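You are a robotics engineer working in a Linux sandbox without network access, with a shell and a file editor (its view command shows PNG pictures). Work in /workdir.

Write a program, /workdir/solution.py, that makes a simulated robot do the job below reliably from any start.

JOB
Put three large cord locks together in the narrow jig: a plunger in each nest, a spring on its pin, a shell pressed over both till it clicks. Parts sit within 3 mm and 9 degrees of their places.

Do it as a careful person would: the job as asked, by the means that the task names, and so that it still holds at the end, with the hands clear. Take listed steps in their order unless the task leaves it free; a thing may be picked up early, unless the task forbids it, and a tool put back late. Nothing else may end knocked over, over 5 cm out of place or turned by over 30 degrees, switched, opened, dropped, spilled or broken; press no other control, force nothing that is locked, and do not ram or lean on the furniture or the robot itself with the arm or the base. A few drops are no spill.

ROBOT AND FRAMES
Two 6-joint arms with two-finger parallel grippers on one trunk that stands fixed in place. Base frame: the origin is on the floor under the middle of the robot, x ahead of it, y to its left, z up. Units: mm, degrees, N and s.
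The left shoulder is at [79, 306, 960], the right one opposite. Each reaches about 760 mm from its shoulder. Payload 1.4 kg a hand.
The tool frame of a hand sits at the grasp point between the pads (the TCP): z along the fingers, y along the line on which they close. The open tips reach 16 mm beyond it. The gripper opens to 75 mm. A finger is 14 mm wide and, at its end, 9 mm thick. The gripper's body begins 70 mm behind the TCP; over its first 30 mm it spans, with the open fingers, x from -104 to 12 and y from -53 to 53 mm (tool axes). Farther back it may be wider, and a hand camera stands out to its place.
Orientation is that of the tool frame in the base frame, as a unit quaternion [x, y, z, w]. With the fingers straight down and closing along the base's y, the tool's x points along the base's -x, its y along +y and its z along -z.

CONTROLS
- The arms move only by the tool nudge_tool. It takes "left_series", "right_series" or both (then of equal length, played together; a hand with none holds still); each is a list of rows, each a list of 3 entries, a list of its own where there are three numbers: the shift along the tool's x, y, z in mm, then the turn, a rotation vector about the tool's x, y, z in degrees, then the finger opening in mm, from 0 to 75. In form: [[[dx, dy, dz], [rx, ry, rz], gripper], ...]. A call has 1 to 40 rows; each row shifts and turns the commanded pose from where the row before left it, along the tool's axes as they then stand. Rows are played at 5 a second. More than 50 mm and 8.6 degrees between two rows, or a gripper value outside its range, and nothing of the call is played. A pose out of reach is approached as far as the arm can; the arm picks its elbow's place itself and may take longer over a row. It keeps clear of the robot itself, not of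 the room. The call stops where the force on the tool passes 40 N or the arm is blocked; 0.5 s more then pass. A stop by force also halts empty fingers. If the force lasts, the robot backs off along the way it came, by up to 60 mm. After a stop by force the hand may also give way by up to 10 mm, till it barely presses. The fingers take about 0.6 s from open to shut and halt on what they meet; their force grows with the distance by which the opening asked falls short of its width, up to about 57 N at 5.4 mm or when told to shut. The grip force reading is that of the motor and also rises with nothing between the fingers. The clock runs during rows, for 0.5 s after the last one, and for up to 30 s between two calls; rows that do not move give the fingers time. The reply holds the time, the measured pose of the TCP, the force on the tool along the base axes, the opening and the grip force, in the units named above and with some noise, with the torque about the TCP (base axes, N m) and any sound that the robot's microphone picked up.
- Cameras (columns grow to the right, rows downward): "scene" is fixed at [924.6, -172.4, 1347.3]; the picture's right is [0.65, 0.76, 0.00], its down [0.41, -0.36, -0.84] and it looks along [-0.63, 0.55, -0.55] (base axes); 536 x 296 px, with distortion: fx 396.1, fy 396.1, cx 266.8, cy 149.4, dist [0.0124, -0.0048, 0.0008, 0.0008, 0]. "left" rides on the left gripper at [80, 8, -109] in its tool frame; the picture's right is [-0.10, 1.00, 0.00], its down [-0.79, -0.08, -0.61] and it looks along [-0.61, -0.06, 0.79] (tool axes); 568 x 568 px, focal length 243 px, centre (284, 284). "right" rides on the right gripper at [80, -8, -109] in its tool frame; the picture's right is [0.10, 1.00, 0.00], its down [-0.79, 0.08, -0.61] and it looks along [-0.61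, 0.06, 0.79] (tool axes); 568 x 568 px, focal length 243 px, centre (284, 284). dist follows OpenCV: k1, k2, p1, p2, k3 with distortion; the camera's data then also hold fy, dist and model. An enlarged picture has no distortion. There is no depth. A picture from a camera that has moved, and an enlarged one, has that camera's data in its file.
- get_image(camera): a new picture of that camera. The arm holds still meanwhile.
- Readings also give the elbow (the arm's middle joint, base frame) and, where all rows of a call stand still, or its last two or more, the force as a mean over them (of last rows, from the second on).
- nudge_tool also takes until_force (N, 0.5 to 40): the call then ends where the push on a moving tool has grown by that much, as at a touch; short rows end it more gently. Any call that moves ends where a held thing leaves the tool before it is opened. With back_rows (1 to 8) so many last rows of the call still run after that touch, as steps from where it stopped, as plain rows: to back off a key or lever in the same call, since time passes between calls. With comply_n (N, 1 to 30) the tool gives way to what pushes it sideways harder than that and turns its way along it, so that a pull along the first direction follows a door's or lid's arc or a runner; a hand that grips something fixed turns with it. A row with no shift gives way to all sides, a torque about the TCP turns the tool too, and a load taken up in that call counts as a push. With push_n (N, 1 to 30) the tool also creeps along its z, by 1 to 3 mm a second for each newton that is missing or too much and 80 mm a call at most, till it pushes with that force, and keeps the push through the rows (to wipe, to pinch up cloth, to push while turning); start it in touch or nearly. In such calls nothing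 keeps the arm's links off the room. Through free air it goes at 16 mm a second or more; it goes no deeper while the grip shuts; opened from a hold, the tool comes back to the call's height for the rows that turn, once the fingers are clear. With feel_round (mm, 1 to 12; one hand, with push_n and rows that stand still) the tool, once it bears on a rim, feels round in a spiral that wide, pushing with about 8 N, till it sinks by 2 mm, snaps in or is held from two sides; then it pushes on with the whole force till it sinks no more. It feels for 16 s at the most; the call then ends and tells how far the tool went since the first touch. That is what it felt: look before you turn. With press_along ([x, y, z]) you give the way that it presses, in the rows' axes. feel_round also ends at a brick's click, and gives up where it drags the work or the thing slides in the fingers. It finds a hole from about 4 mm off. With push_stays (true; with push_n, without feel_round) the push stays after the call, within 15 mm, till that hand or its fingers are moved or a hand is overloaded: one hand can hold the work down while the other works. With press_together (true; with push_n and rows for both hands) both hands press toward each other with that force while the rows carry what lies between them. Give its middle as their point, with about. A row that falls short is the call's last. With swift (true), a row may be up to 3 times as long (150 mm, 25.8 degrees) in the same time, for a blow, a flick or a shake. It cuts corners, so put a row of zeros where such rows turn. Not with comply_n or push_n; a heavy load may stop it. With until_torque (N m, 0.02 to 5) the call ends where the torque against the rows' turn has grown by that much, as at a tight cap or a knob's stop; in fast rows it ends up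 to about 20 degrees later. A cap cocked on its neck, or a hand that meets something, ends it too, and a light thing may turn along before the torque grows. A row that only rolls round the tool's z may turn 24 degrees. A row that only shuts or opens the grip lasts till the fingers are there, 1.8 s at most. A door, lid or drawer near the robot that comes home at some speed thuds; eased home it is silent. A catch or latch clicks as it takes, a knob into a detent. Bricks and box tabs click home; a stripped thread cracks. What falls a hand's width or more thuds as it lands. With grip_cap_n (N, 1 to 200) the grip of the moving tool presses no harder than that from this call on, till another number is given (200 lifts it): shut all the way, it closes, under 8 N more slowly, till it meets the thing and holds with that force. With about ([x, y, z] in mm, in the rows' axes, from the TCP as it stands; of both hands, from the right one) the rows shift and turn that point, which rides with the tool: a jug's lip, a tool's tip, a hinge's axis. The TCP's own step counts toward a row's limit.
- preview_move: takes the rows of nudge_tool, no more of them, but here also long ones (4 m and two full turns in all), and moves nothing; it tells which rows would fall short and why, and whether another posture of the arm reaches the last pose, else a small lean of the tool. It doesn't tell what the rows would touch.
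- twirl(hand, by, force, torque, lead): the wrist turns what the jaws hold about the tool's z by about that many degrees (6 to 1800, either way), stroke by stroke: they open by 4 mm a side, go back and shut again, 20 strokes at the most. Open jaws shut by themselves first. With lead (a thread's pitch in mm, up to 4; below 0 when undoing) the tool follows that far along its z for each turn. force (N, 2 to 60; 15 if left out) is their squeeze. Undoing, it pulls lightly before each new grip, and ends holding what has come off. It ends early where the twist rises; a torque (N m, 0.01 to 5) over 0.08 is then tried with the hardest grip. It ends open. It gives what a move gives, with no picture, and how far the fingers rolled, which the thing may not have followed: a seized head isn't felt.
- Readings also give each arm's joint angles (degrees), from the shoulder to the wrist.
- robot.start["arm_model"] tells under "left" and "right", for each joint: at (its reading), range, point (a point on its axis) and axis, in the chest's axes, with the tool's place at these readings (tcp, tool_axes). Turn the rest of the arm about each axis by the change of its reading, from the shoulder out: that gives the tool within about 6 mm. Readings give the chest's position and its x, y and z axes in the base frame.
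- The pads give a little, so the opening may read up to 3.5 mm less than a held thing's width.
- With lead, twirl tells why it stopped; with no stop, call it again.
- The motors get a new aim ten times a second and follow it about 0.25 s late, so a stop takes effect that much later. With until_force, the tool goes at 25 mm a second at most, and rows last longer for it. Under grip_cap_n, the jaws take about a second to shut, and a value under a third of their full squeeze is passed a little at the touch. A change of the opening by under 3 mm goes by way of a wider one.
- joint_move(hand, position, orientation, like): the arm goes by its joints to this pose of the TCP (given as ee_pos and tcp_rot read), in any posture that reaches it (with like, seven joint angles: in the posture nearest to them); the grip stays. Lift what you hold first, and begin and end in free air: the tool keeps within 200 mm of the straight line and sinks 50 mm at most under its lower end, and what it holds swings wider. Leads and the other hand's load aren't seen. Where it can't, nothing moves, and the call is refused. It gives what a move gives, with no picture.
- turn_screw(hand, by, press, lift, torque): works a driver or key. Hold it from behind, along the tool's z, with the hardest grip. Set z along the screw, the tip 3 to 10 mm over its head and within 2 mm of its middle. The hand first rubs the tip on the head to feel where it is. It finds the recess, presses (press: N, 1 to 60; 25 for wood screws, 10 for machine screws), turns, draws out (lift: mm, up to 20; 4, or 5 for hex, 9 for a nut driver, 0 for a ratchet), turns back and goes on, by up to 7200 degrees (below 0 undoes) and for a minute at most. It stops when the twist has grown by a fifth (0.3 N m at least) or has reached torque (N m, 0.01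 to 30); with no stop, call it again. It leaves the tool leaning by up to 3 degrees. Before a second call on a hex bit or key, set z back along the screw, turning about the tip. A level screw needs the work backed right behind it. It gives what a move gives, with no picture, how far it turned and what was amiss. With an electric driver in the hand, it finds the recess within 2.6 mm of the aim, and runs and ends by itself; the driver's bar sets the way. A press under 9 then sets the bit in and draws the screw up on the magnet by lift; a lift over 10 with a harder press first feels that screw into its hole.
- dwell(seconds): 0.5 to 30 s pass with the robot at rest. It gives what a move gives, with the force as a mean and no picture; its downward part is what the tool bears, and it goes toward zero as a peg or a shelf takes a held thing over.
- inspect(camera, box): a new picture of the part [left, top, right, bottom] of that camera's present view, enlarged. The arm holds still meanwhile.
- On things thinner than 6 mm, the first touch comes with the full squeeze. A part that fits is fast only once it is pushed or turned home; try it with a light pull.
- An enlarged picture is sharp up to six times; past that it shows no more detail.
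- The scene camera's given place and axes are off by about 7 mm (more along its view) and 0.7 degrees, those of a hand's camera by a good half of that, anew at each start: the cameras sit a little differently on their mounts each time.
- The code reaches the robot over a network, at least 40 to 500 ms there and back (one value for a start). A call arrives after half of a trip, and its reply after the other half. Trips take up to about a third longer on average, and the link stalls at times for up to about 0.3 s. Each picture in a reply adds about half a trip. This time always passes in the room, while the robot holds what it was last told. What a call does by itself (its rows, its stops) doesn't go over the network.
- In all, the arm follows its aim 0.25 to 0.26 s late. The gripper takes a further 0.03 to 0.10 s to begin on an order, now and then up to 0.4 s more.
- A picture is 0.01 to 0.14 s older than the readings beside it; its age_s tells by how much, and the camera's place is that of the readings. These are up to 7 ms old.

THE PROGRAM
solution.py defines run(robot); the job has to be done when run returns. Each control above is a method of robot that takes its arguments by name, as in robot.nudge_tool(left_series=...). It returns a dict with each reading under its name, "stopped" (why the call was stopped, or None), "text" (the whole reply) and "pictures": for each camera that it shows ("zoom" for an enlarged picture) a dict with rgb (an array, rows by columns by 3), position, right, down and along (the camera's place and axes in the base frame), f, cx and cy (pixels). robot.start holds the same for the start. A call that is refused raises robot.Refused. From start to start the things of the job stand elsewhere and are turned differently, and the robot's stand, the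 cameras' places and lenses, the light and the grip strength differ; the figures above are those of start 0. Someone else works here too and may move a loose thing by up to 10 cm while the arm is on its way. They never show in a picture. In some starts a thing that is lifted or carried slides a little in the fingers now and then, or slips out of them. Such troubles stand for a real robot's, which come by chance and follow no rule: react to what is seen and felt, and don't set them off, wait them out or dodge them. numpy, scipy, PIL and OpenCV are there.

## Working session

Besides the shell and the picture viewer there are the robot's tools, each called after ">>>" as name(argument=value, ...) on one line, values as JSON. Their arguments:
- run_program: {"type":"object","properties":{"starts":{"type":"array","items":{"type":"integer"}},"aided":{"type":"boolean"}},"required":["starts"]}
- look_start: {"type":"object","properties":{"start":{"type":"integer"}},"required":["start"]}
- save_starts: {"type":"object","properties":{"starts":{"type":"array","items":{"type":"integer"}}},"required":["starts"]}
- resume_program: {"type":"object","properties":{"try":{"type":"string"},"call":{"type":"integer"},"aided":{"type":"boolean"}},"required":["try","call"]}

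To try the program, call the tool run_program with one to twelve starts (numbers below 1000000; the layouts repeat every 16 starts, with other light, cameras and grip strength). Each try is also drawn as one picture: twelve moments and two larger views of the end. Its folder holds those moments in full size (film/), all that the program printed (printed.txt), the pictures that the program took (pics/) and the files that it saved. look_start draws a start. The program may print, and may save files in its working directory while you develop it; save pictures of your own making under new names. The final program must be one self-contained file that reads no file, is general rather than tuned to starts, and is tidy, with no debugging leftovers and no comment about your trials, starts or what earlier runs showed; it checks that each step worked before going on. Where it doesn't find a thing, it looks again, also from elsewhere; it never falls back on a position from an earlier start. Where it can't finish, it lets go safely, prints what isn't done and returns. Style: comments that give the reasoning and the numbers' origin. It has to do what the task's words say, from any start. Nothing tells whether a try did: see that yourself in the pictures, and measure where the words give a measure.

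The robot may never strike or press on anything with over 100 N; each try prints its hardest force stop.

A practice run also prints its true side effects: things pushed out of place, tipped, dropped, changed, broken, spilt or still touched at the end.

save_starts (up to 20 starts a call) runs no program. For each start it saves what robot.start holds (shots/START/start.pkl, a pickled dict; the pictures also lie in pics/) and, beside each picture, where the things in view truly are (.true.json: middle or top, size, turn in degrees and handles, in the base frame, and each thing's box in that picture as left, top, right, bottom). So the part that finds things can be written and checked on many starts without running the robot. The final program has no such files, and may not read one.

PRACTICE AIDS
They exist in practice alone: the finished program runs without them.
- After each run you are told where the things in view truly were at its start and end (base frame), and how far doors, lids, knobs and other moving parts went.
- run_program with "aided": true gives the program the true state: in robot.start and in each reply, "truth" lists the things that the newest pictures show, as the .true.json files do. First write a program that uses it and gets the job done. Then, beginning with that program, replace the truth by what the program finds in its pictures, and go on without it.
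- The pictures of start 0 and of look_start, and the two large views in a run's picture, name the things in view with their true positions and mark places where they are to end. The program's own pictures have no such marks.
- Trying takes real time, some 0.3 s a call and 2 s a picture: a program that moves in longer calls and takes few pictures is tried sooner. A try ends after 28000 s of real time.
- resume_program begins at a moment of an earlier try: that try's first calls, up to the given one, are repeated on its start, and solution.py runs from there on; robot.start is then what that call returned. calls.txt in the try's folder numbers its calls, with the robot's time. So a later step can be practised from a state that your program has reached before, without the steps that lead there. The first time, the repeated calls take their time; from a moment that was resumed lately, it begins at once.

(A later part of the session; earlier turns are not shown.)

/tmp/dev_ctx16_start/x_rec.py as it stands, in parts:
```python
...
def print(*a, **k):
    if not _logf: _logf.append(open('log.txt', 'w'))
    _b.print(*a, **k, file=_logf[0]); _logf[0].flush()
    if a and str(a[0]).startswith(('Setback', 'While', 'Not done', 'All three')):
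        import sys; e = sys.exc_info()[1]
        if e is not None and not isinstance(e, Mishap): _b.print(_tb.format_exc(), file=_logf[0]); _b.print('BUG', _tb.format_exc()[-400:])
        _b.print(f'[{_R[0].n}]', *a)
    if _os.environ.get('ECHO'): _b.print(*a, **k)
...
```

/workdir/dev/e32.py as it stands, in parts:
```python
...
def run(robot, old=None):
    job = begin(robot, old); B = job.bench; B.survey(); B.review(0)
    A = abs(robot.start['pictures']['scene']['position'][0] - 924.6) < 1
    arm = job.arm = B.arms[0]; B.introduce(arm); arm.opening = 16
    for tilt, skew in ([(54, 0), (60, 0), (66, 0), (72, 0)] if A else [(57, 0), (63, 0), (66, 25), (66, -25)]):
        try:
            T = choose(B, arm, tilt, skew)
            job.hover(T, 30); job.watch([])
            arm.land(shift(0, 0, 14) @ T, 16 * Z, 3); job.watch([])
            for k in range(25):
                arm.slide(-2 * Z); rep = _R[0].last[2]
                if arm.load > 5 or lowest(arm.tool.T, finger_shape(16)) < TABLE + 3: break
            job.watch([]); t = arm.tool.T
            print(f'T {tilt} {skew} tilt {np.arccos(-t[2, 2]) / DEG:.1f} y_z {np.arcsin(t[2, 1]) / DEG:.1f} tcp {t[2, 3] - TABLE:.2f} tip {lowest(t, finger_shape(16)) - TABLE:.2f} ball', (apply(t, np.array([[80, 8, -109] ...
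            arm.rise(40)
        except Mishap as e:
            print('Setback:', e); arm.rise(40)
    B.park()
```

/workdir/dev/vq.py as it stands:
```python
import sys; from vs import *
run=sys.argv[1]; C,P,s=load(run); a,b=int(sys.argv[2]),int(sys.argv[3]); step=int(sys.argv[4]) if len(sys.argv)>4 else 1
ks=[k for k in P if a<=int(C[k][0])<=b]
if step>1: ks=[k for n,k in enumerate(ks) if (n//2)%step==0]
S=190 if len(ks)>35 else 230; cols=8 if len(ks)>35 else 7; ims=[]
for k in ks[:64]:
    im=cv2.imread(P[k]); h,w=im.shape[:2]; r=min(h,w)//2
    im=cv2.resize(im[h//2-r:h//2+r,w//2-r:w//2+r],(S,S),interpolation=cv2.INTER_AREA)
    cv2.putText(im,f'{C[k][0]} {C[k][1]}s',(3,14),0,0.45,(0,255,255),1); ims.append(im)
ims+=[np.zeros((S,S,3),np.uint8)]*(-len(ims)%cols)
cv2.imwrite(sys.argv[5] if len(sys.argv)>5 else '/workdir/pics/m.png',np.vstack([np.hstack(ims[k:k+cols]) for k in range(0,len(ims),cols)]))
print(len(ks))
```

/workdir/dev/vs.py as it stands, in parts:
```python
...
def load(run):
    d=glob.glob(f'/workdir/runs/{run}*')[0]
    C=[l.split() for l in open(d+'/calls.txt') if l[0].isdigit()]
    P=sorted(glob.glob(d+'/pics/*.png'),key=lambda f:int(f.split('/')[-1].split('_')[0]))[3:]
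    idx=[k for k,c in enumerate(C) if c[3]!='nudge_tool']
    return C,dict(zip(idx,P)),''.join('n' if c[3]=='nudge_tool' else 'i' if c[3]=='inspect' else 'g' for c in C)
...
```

View /workdir/pics/m.png

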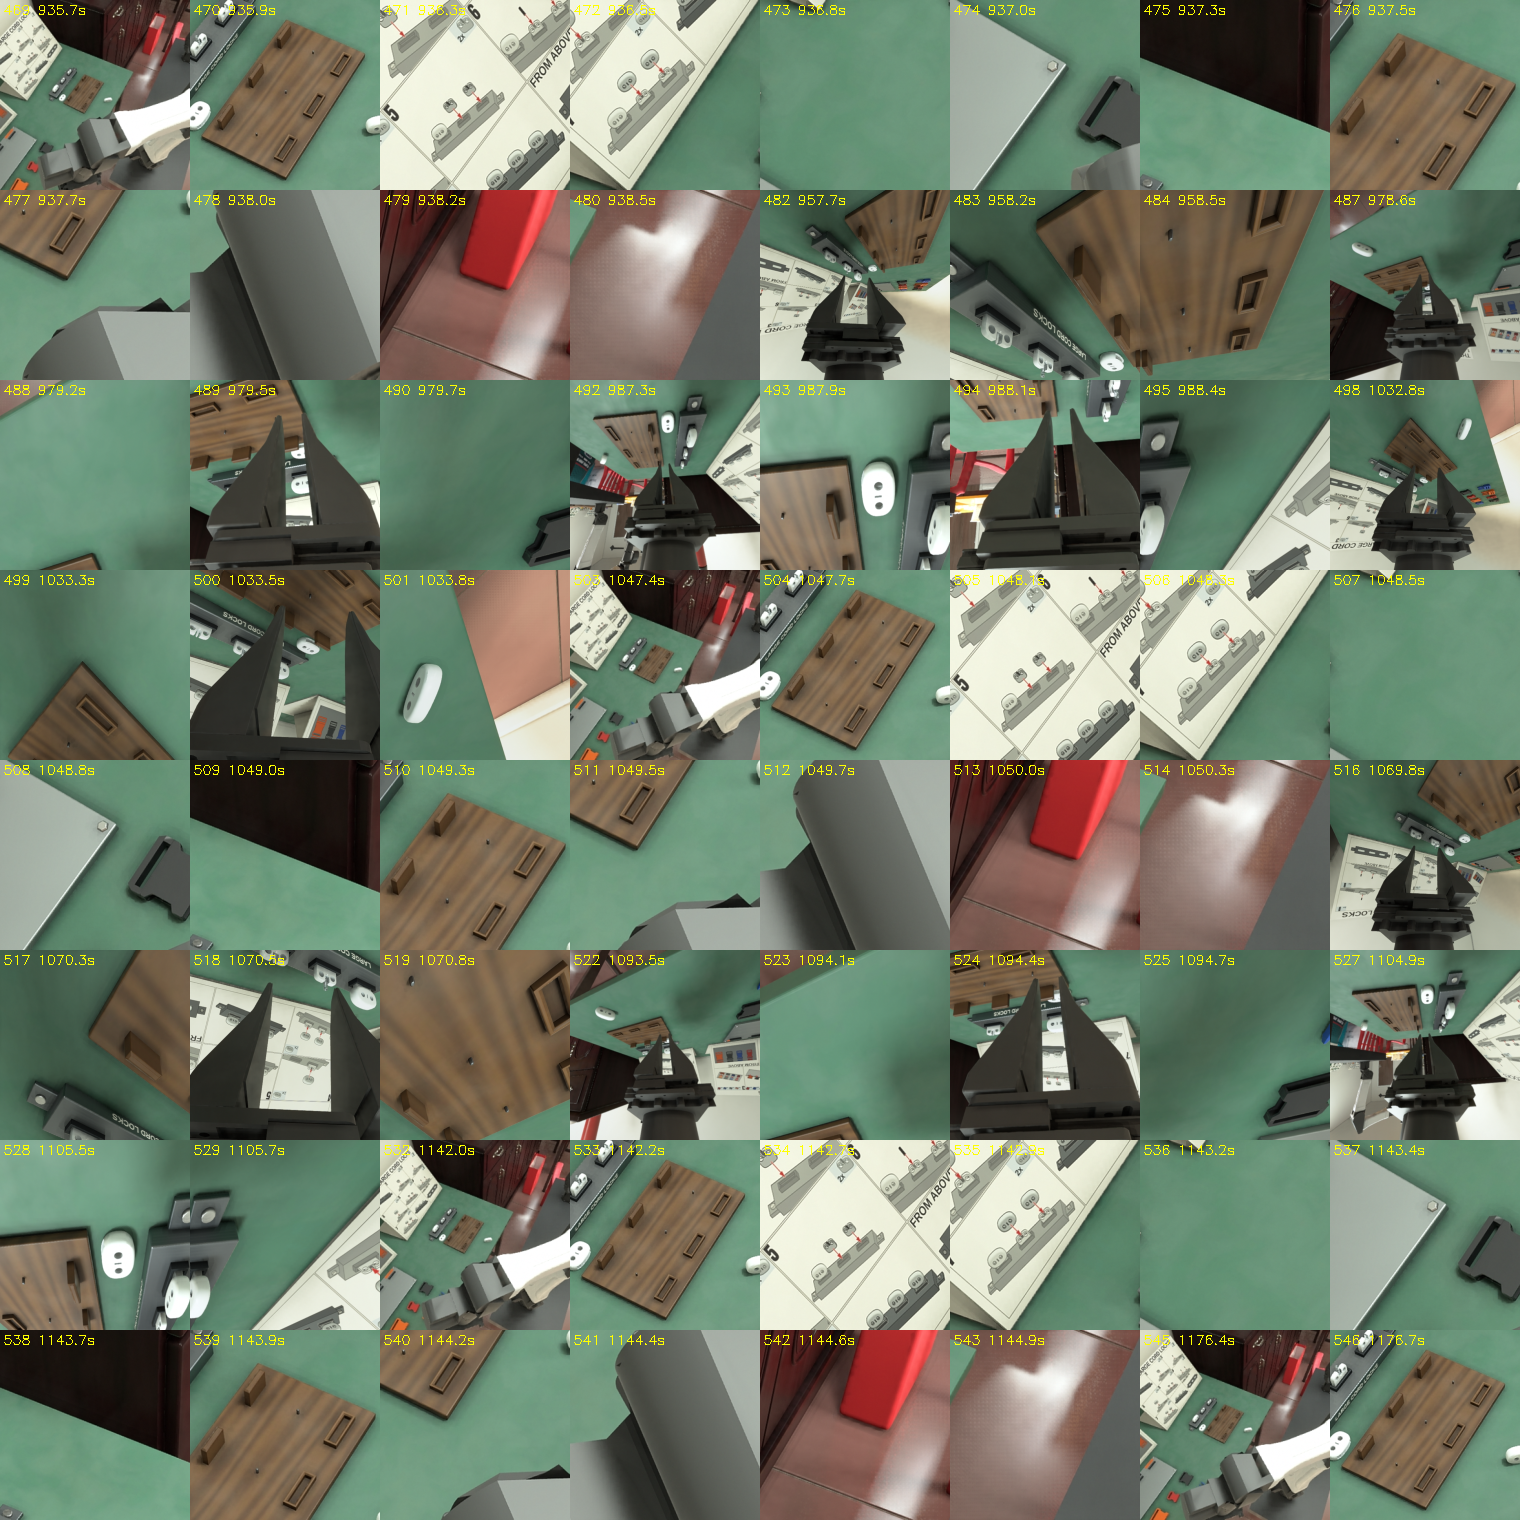

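View /workdir/runs/042_start108/film.png

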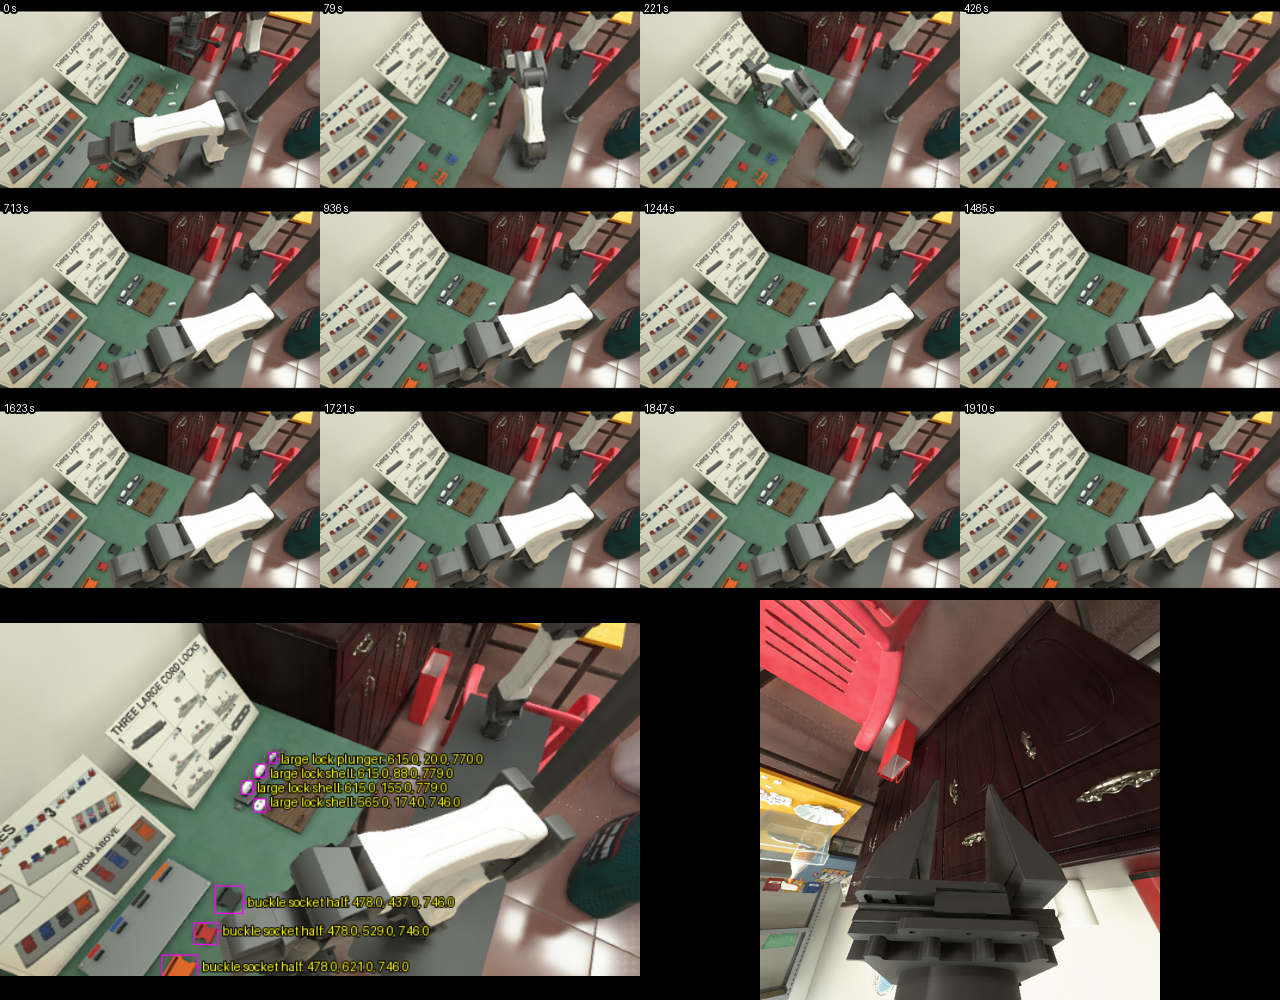

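```bash
cd /workdir/dev; cat > w14.py <<'E'
import sys; from vs import *
run=sys.argv[1]; C,P,s=load(run); pt=np.array(list(map(float,sys.argv[2:5]))); a,b=int(sys.argv[5]),int(sys.argv[6])
ims=[]
for k in P:
    if not a<=int(C[k][0])<=b: continue
    try: j=json.load(open(P[k][:-4]+'.json'))
    except Exception as e: continue
    if not ims: pass
    d=pt-np.array(j['position']); z=d@j['along']
    if z<10: continue
    f=j.get('f',j.get('fx')); u=j['cx']+f*(d@j['right'])/z; v=j['cy']+f*(d@j['down'])/z
    im=cv2.imread(P[k]); h,w=im.shape[:2]
    if not(0<u<w and 0<v<h): continue
    r=int(max(35*f/z,20)); pad=np.pad(im,((r,r),(r,r),(0,0)))
    c=cv2.resize(pad[int(v):int(v)+2*r,int(u):int(u)+2*r],(220,220),interpolation=cv2.INTER_CUBIC)
    cv2.putText(c,f'{C[k][0]} {f/z:.1f}px/mm {z:.0f}',(3,14),0,0.45,(0,255,255),1); ims.append(c)
print(len(ims)); ims=ims[:42]; ims+=[np.zeros((220,220,3),np.uint8)]*(-len(ims)%7)
cv2.imwrite('/workdir/pics/m.png',np.vstack([np.hstack(ims[k:k+7]) for k in range(0,len(ims),7)]))
E
OMP_NUM_THREADS=1 python w14.py 042_start108 557 -113 748 0 560; cat p8_find.py
```

```text
113
# ----------------------------------------------------------------------------
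# Finding the board and the jig.
# ----------------------------------------------------------------------------
def slab_guesses(view, inner, outer, z, half, count):
    """Poses on the table of a rectangle, z high, that has the colour `inner` with `outer` round it."""
    cell, reach = 5.0, 130
    steps = np.arange(-reach, reach + 1) * cell
    guesses, scores = [], []
    size = (2 * np.round(np.array(half) / cell) + 1).astype(int)
    for yaw in np.arange(0, 180, 4) * DEG:
        # Squares round the middle of the arms' common reach, along the rectangle's own axes.
        points = apply(pose(rot(Z * yaw), [450, 0, z]), grid(steps, steps, [0.0])).reshape(len(steps), -1, 3)
        uv = view.project(points)
        a, b = (view.sample(m, uv) * view.inside(uv) for m in (inner, outer))
        within, around = ([cv2.boxFilter(m, -1, tuple(int(n) for n in s[::-1]), normalize=False) for m in (a, b)]
                          for s in (size, size + 6))
        rim = np.prod(size + 6) - np.prod(size)
        score = within[0] / np.prod(size) + (0.5 * (around[1] - within[1]) - (around[0] - within[0])) / rim
        for i, j in zip(*np.nonzero((score == cv2.dilate(score, np.ones((9, 9)))) & (score > 0.3))):
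            guesses.append([*points[i, j, :2], yaw / DEG * 2])
            scores.append(score[i, j])
    if not guesses:
        return []
    guesses = np.array(guesses)
    return [pose(rot(Z * guesses[k, 2] / 2 * DEG), [*guesses[k, :2], 0])
            for k in peaks(guesses, np.array(scores), 30, count)]


def slide_fit(view, body, span, span_deg, others=(), possible=lambda view, body: True):
    """Search round a body's pose on its level with the camera held still, then fit it. Returns its support."""
    view, start, cov = view.frozen(), body.T, spread([20, 20, 0.01], [0.01, 0.01, 10])
    # Over more than about 35 mm the body's looks change too much for one search.
    count, results = int(span / 36) + 1, [(0.0, start)]
    for x, y in grid(*[(2 * np.arange(count) + 1 - count) * span / count] * 2):
        body.reset(shift(x, y, 0) @ start, cov)
        probe, first, reach = Probe(view, body, others, 2, 3.0), body.T, 1.15 * span / count
        if probe.n < max(0.25 * probe.whole, 20):
            continue
        centre = first[:3, 3]
        step = max(1.5 / view.scale(centre), reach / 12)
        moves = grid(*[np.arange(-reach, reach + 0.1, step)] * 2, np.linspace(-span_deg, span_deg, 13) * DEG)
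        R = Rotation.from_rotvec(moves[:, 2:] * Z).as_matrix().transpose(0, 2, 1)
        pick = np.linspace(0, probe.n - 1, 120).astype(int)
        scores = view.match((probe.points[pick] - centre) @ R + centre + (moves * [1, 1, 0])[:, None],
                            probe.directions[pick] @ R, max(1, round(0.7 * step * view.scale(centre))))
        for k in peaks(moves * [1, 1, 100], scores, 2.5 * step, 3):
            body.reset(nudged(first, np.r_[moves[k, :2], 0, 0, 0, moves[k, 2]]), cov)
            support = mean_support(fit([(view, body)], others, (2.5, 1.5, 1), 4.0))
            results += [(support, body.T)] * possible(view, body)
    support, T = max(results, key=lambda r: r[0])
    body.reset(T, cov)
    return support


# ----------------------------------------------------------------------------
# Finding the parts.
# ----------------------------------------------------------------------------
class Part(Node):
    def __init__(self, kind, T, cov, parent=None):
        super().__init__(T, kind.shape, cov, parent)
        self.kind = kind
        self.nest = None                      # its number, once the part is in one
        self.home = False                     # it sits there as it should
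        self.clicked = False
        self.doubt = 0.0                      # a cost that lets other parts go first

    def turned(self, by):
        """A copy, turned about its own axes."""
        part = copy.copy(self)
        part.local, part.prior = self.local @ pose(rot(by)), self.prior @ pose(rot(by))
        return part


def lying_spread(kind, R, mm, deg):
    """How a resting part may differ from a guess: only an upright shell can rock, in its own plane."""
    cov = spread([mm, mm, 0.3], [0.5, 0.5, 0.01 if kind is SPRING and abs(R[2, 2]) > 0.5 else deg])
    if kind is SHELL and abs(R[2, 1]) < 0.5:
        cov[3:, 3:] += np.outer(R[:, 1], R[:, 1]) * (6 * DEG) ** 2
    return cov


def coverage(view, part, mask, others):
    """The mean of a mask over the part's visible bulk, and in a band round its outline."""
    points = apply(part.T, part.shape.corners[:, None] * np.array([0.45, 0.8])[:, None]).reshape(-1, 3)
    points = points[view.inside(view.project(points)) & ~view.blocked(points, others, part)]
    if len(points) < 12:
        return 0.0, 0.0
    hull = cv2.convexHull(view.project(apply(part.T, part.shape.corners)).astype(np.float32))[:, 0]
    band = hull + unit(hull - hull.mean(0)) * 3 * view.scale(part.T[:3, 3])
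    return tuple(float(view.sample(mask, p[None]).mean()) for p in (view.project(points), band))


def judge(view, part, others):
    """How well a view bears a part out: as a share, and as mm of edge seen beyond what chance gives.

    The share is None if the view shows too little of the part.
    """
    probe = part.shape.probe(view, part, others, 4, 3.0)
    if probe.n < max(0.3 * probe.whole, 10) or not view.inside(view.project(apply(part.T, part.shape.corners))).all():
        return None, 0.0
    scale = view.scale(part.T[:3, 3])
    if part.kind is SPRING:
        inside, around = coverage(view, part, probe.view.tone[..., 0] / 100, others)
        share = probe.support() * np.clip((inside - around) / 0.45, 0, 1)
    else:
        share = probe.support(max(1.0, 0.17 * scale))
    return share, (share - 0.55) * probe.n * max(3.0 / scale, 0.25)


def guess_poses(view, spot, kind):
    """Slide a kind's outline round a spot in all its resting poses: the best (score, turn, pixel)."""
    eye, pixel = view.cam.T[:3, 3], view.project(spot)
    reach = max(0.8 * kind.half.max(), 9) * view.scale(spot)
    step = max(reach / 13, 1.5)
    shifts, guesses = grid(*[np.arange(-reach, reach, step)] * 2), []
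    for rest, span in kind.rests:
        yaws, scores, middles = np.arange(0, span, 12 * DEG), [], []
        for yaw in yaws:
            T = pose(rot(Z * yaw) @ rest, spot)
            points, directions, _ = kind.shape.samples(apply(inv(T), eye), kind.half.max() / 6)
            points = apply(T, points)
            uv = view.project(points)
            across = unit(view.project(points + directions @ T[:3, :3].T) - uv)[:, ::-1] * [1, -1]
            seen = view.wires(T) if kind is SPRING else view
            score = seen.agreement(uv + shifts[:, None], across, max(round(0.7 * step), 1))
            scores.append(score.max())
            middles.append(pixel + shifts[score.argmax()])
        guesses += [(scores[k], rot(Z * yaws[k]) @ rest, middles[k])
                    for k in peaks(yaws[:, None], np.array(scores), 30 * DEG, 4 if span > 4 else 2)]
    return [g for g in guesses if g[0] > 0.65 * max(g[0] for g in guesses)]


def identify(views, spot, kinds, levels, others, hint=None):
    """The part of these kinds that best explains the views round a spot, or None. The first view leads.

    levels(point, margin, lying) gives the heights of the surfaces that a part may rest on near a point.
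    `hint` is the part that was last known to be there.
    """
    view, best, most = views[0], None, -5.0
    blurs = np.array([1.2, 0.7, 0.4]) * np.clip(view.scale(spot), 2.5, 4)
    guesses = [(kind, *guess) for kind in kinds for guess in guess_poses(view, spot, kind)]
    guesses = [g for g in guesses if g[1] > 0.5 * max(g[1] for g in guesses)]
    if hint:
        plumb = hint.T[:3, np.abs(hint.T[2, :3]).argmax()]
        guesses.append((hint.kind, 1, swing(plumb, Z * np.sign(plumb[2])) @ hint.T[:3, :3], view.project(spot)))
    for kind, _, R, middle in guesses:
        for level in levels(spot, 18):
            T = pose(R, view.on_level(middle, level + kind.height(R)))
            if level not in levels(T[:3, 3], 3, R[2, 2] < 0.5):
                continue
            part = Part(kind, T, lying_spread(kind, R, 3, 10))
            pairs = [(v, part) for v in views]
            restore = remember(n for n in free_nodes(pairs) if n is not part)
            fit(pairs, others, blurs, 3.0)
            # A shell's outline is the same either way up: only its mouth and its slits tell.
            for trial in [part, part.turned(Y * np.pi)] if kind is SHELL else [part]:
                shares, lengths = zip(*(judge(v, trial, others) for v in views))
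                # Most parts stand upright: it takes 6 mm more of edge to believe otherwise.
                evidence = sum(lengths) - 6 * (trial.T[2, 2] < 0.5)
                if (shares[0] or 0) > 0.66 and evidence > most:
                    best, most, trial.doubt = trial, evidence, 12 * max(0.9 - shares[0], 0)
            restore()
    return best


def borrows(part, other, view):
    """Whether a part overlaps another or is mostly behind it: then it may only have borrowed that one's edges."""
    bulk = apply(part.T, np.concatenate([part.shape.corners * share for share in (0.1, 0.4, 0.7)]))
    return outside(prism_round(other), bulk).min() < 0 or hidden(
        apply(part.T, part.shape.corners), view.cam.T[:3, 3], [other], 1.0).mean() > 0.5


def find_parts(view, allowed, levels, known, furniture):
    """The parts in a view beside the known ones. allowed(points) tells where on the table they may be."""
    view, found = view.frozen(), []
    scale = view.scale(view.on_level(view.size / 2, TABLE))
    white = cv2.morphologyEx(view.white, cv2.MORPH_OPEN, round_kernel(2 * scale))
    wiry = view.ripple(round_kernel(0.9 * scale)) * (1 - cv2.dilate(white, round_kernel(1.5 * scale)))
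    for mask, size, kinds in ((white, 4, (PLUNGER, SHELL)), (wiry, 2, (SPRING,))):
        mask = cv2.GaussianBlur(mask, (0, 0), size * scale)
        pixels = np.argwhere(mask[::3, ::3] > 0.3)[:, ::-1] * 3
        spots = view.on_level(pixels, TABLE + 1)
        keep = allowed(spots)
        keep[keep] = ~view.blocked(spots[keep])
        pixels = pixels[keep]

        def unexplained(part):
            hull = cv2.convexHull(view.project(apply(part.T, part.shape.corners)).astype(np.float32))
            return np.array([cv2.pointPolygonTest(hull, p, True) < -2.5 * scale for p in pixels.tolist()], bool)

        for part in (*known, *found):
            pixels = pixels[unexplained(part)]
        for _ in range(30):
            if not len(pixels):
                break
            pixel = pixels[mask[pixels[:, 1], pixels[:, 0]].argmax()]
            spot, others = view.on_level(pixel, TABLE + 12), [*furniture, *known, *found]
            part = identify([view.crop(spot, 38)], spot, kinds, levels, others)
            pixels = pixels[np.linalg.norm(pixels - pixel, axis=1) > 3.5 * size * scale]
            if (part and allowed(part.T[None, :3, 3])[0] and not any(borrows(part, p, view) for p in (*known, *found))
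                    and (part.kind is SPRING or coverage(view, part, view.white, others)[0] > 0.13)):
                found.append(part)
                pixels = pixels[unexplained(part)]
    return found


def seek_in_plane(views, kind, T, frame, span, span_deg, others):
    """Find a part that may have slid and turned from T in the x-z plane of a frame, as between the pads.

    Returns the share of it that the views bear out, and its pose.
    """
    views, axes = [v.frozen() for v in views], np.kron(np.eye(2), frame[:3, :3])
    cov = axes @ spread([2, 0.5, 2], [2, 6, 2]) @ axes.T
    steps = np.linspace(-span, span, 2 * int(span) + 1)
    moves, turns = grid(steps, [0.0], steps) @ frame[:3, :3].T, np.arange(-span_deg, span_deg + 1, 6.0)
    scores = np.zeros((len(turns), len(moves)))
    for row, turn in zip(scores, turns):
        trial = Part(kind, screw(frame[:3, 1], T[:3, 3], turn * DEG) @ T, cov)
        for probe in (kind.shape.probe(v, trial, others, 2, 6.0) for v in views):
            if probe.n >= 10:
                row += probe.view.match(probe.points + moves[:, None], probe.directions,
                                        max(round(0.5 * probe.view.scale(T[:3, 3])), 1))
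    guesses = np.c_[np.repeat(turns, len(moves)), np.tile(moves, (len(turns), 1))]
    best, most = (0.0, T), -np.inf
    for turn, *move in guesses[peaks(guesses, scores.ravel(), np.array([10, 2.5, 2.5, 2.5]), 5)]:
        trial = Part(kind, shift(move) @ screw(frame[:3, 1], T[:3, 3], turn * DEG) @ T, cov)
        fit([(v, trial) for v in views], others, (4, 2, 1), 4.0)
        shares, lengths = zip(*(judge(v, trial, others) for v in views))
        if sum(lengths) > most:
            best, most = (next((s for s in shares if s is not None), 0.0), trial.T), sum(lengths)
    return best


def least_slide(view, T):
    """The least slide of a spring along itself that leaves no gap in its wires; None if none does.

    What lies behind it can look like wires too and mislead a fit, but it cannot make a gap.
    """
    bulk = np.concatenate([SPRING.shape.corners * [0.6, 0.6, share] for share in (0.3, 0.92)])
    for slide in sorted(np.arange(-8, 8.1, 0.5), key=abs):
        points = apply(T, bulk + slide * Z)
        pixels = view.project(points[~view.blocked(points)])
        if len(pixels) > len(bulk) / 2 and view.sample(view.wires(T).tone[..., 0], pixels[None]).min() > 40:
            return slide
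    return None


def spring_shows(view, plunger, others):
    """Whether a spring stands on a plunger's pin; None if the view cannot tell.

    An empty notch looks much like wires, so only the spring's top counts. That stands clear of
    the notch in a view from 38 degrees off the plumb line or more.
    """
    side = np.cross(plunger.T[:3, 2], unit(plunger.T[:3, 3] - view.cam.T[:3, 3]))
    axis = apply(plunger.T, np.linspace(PIN_TIP + 2.5, NOTCH_FLOOR + 2 * SPRING_HALF[2] - 0.5, 9)[:, None] * Z)
    if view.blocked(axis, others).mean() > 0.3 or norm(side) < np.sin(38 * DEG):
        return None
    points = axis + np.array([-1.5, 0, 1.5, -7, -6, 6, 7])[:, None, None] * unit(side)
    wires = view.sample(view.wires(plunger.T).tone[..., 0], view.project(points)).mean(1) / 100
    return bool(wires[:3].mean() - wires[3:].mean() > 0.3)
```

View /workdir/pics/m.png

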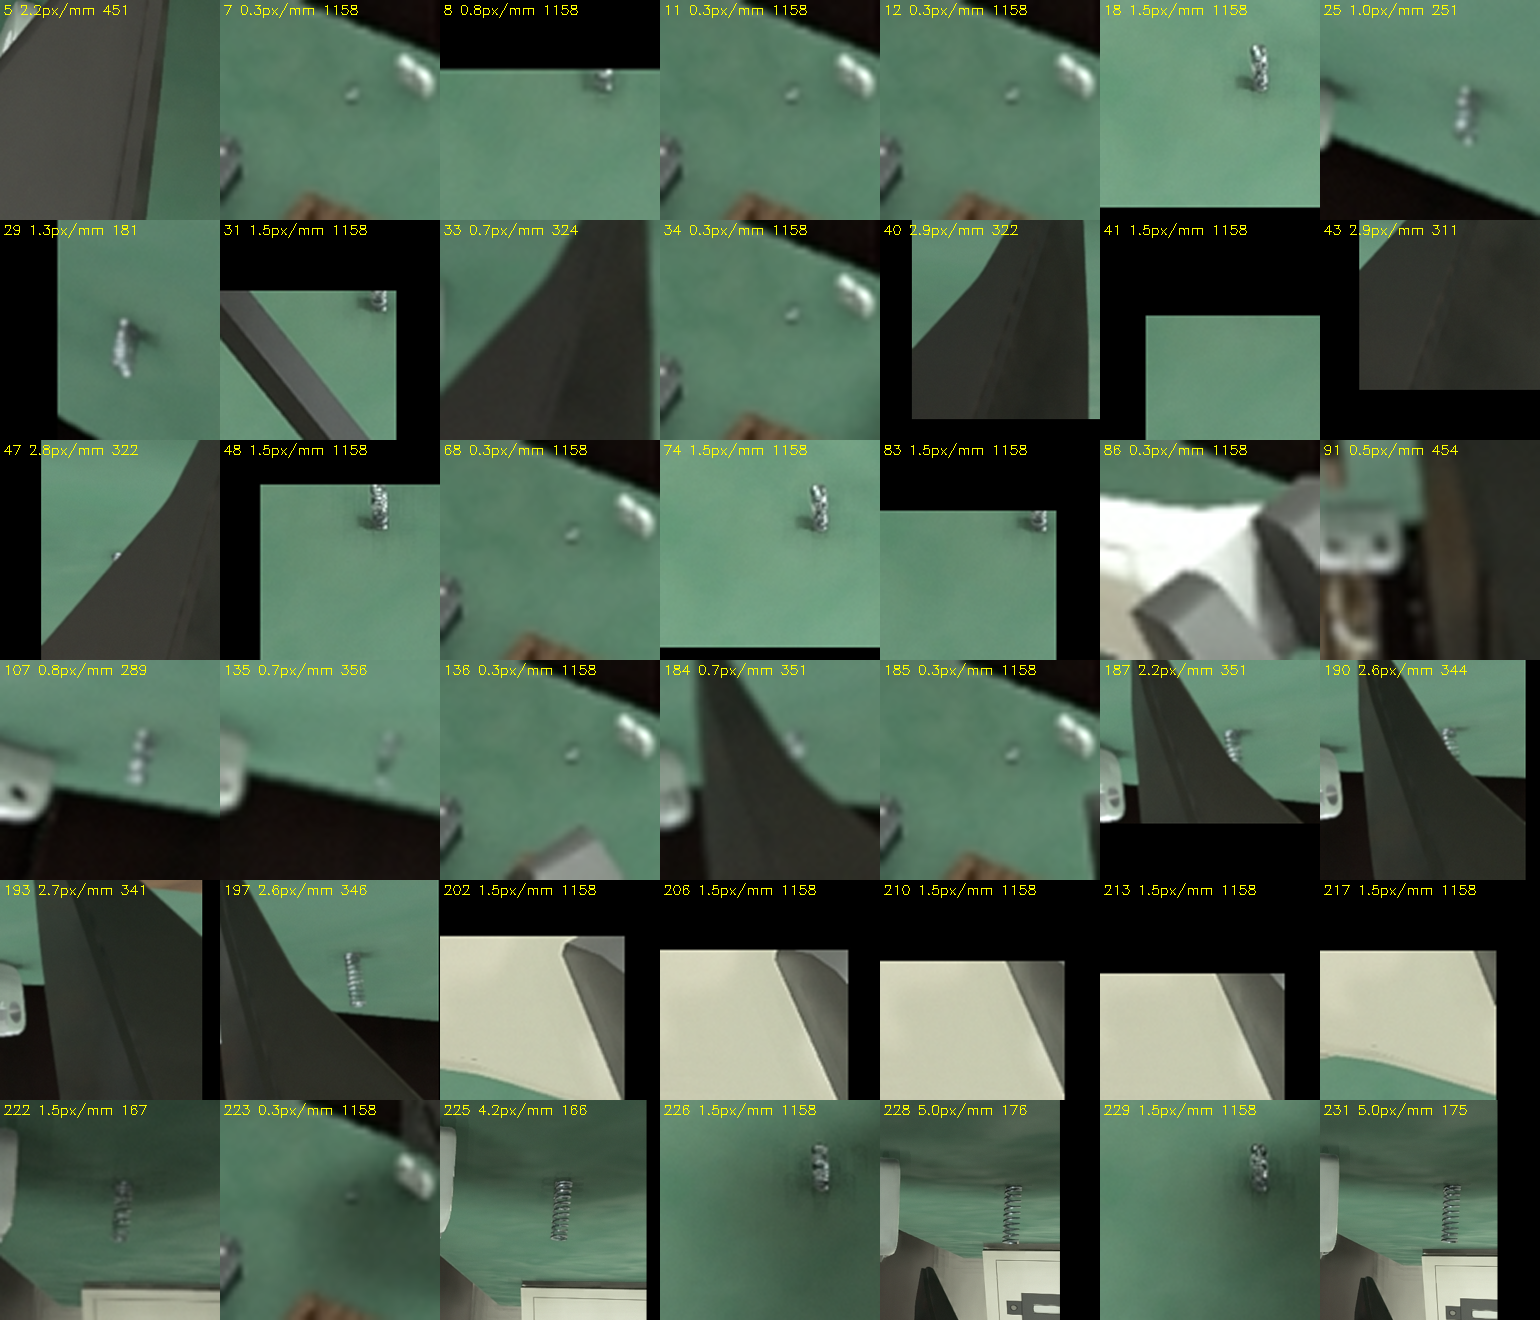

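```bash
cd /workdir/dev; OMP_NUM_THREADS=1 python w14.py 042_start108 533 214 748 0 250; cp ../pics/m.png ../pics/m1.png;  OMP_NUM_THREADS=1 python w14.py 042_start108 518 286 748 0 560
```

```text
48
66
```

View /workdir/pics/m1.png

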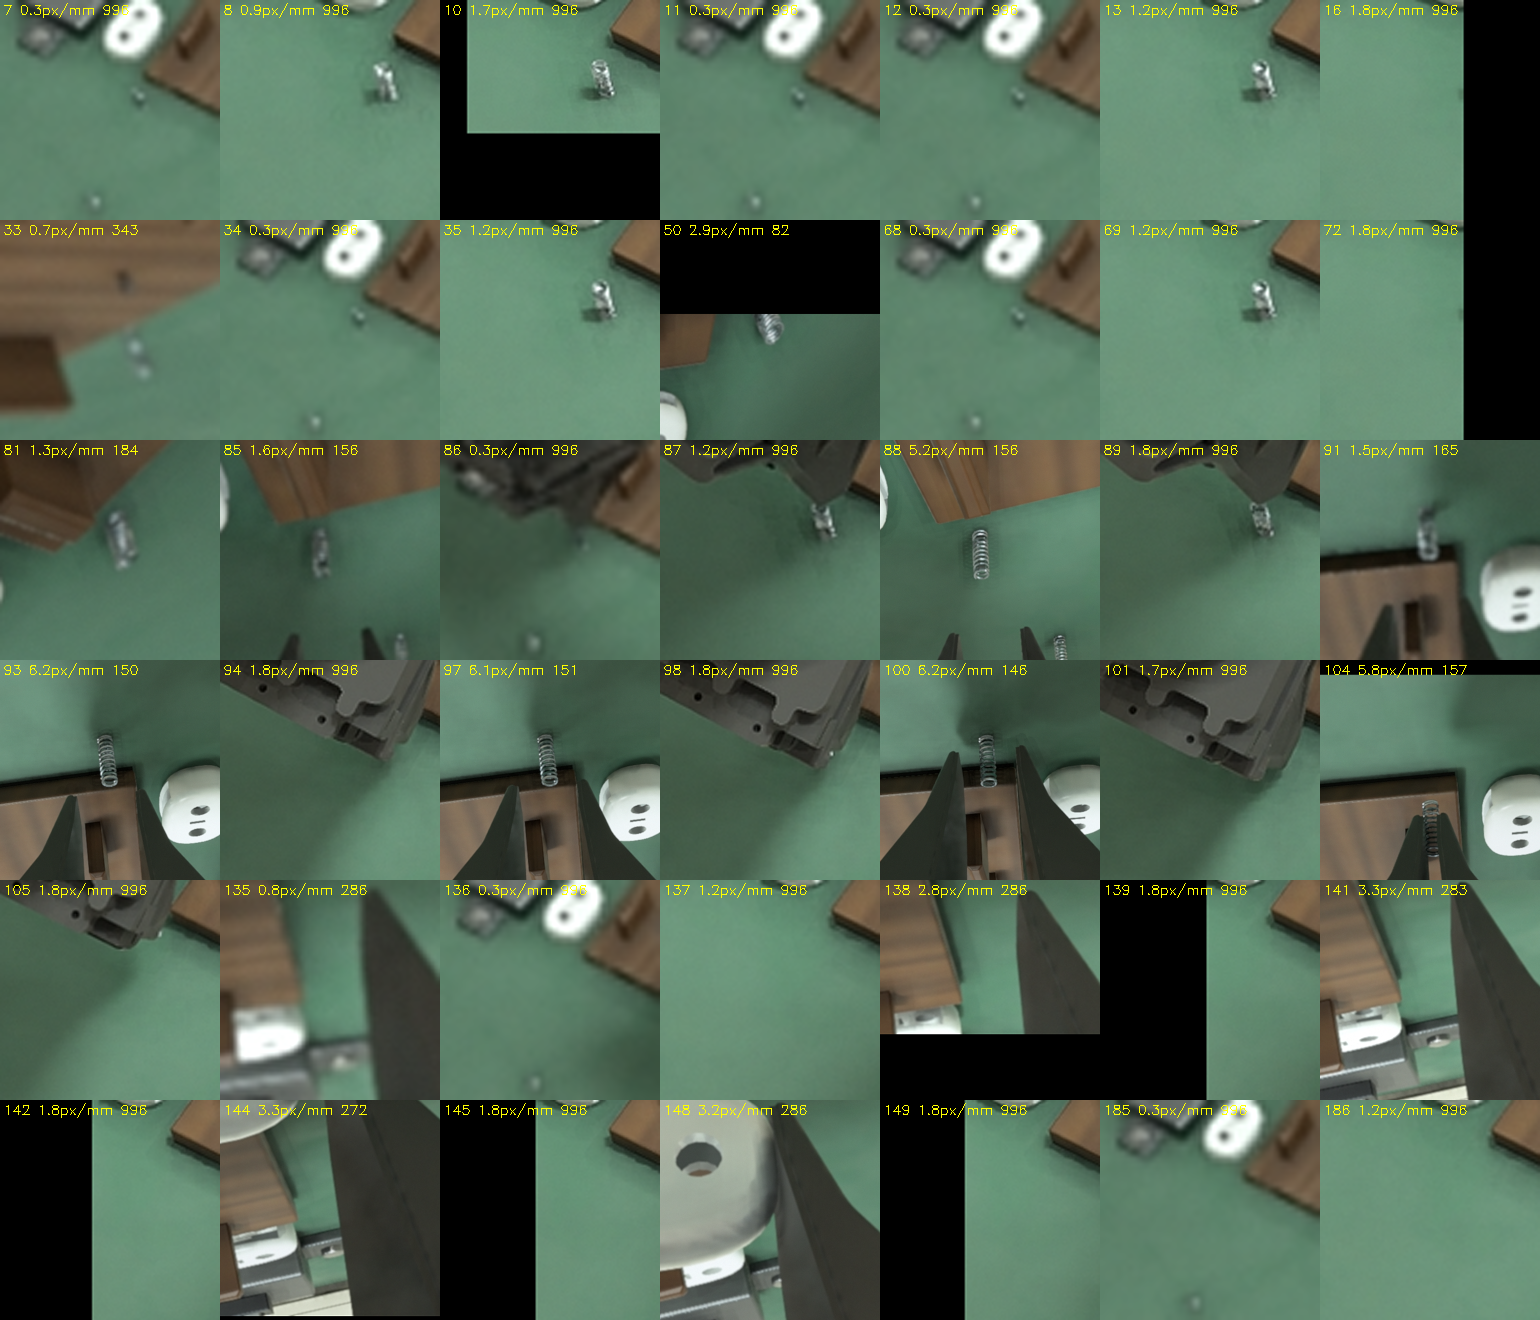

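View /workdir/pics/m.png

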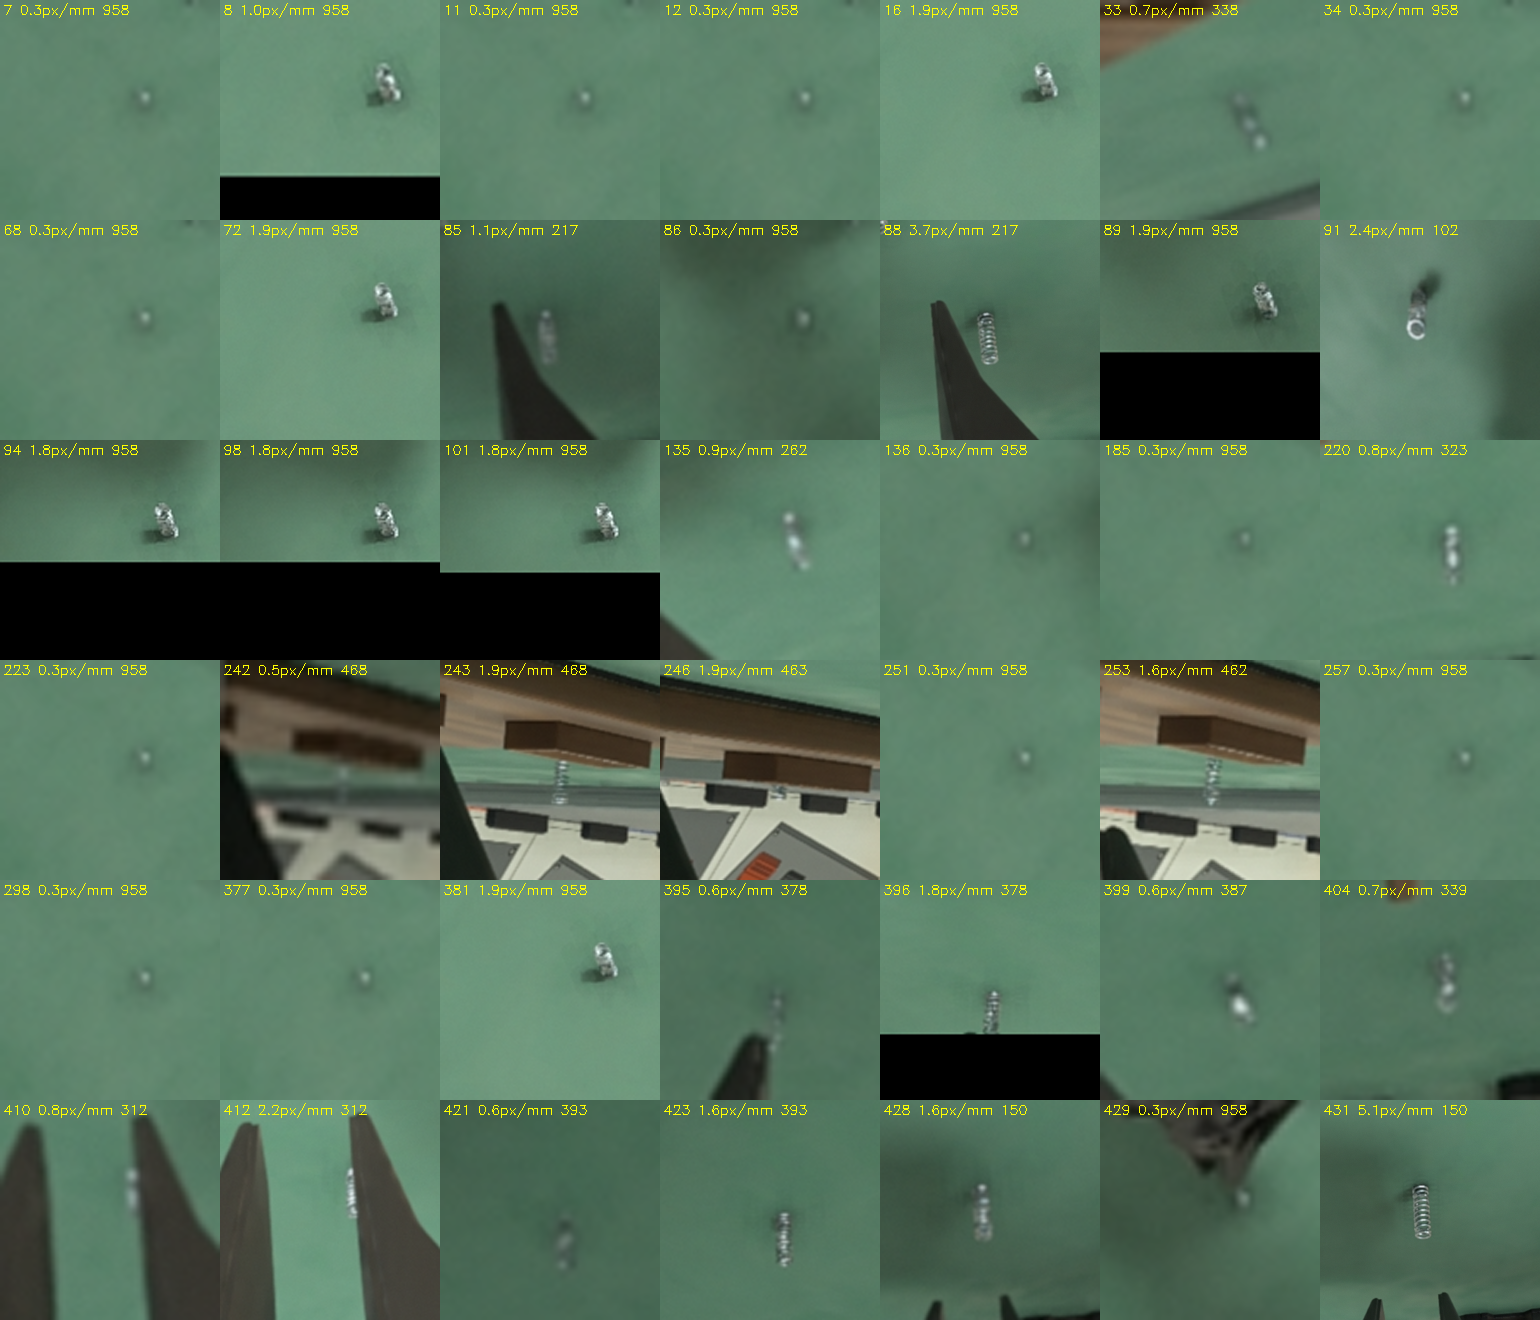

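```bash
cd /workdir/dev; OMP_NUM_THREADS=1 python vq.py 042_start108 228 300; cp ../pics/m.png ../pics/m1.png;  OMP_NUM_THREADS=1 python vq.py 042_start108 300 376
```

```text
45
41
```

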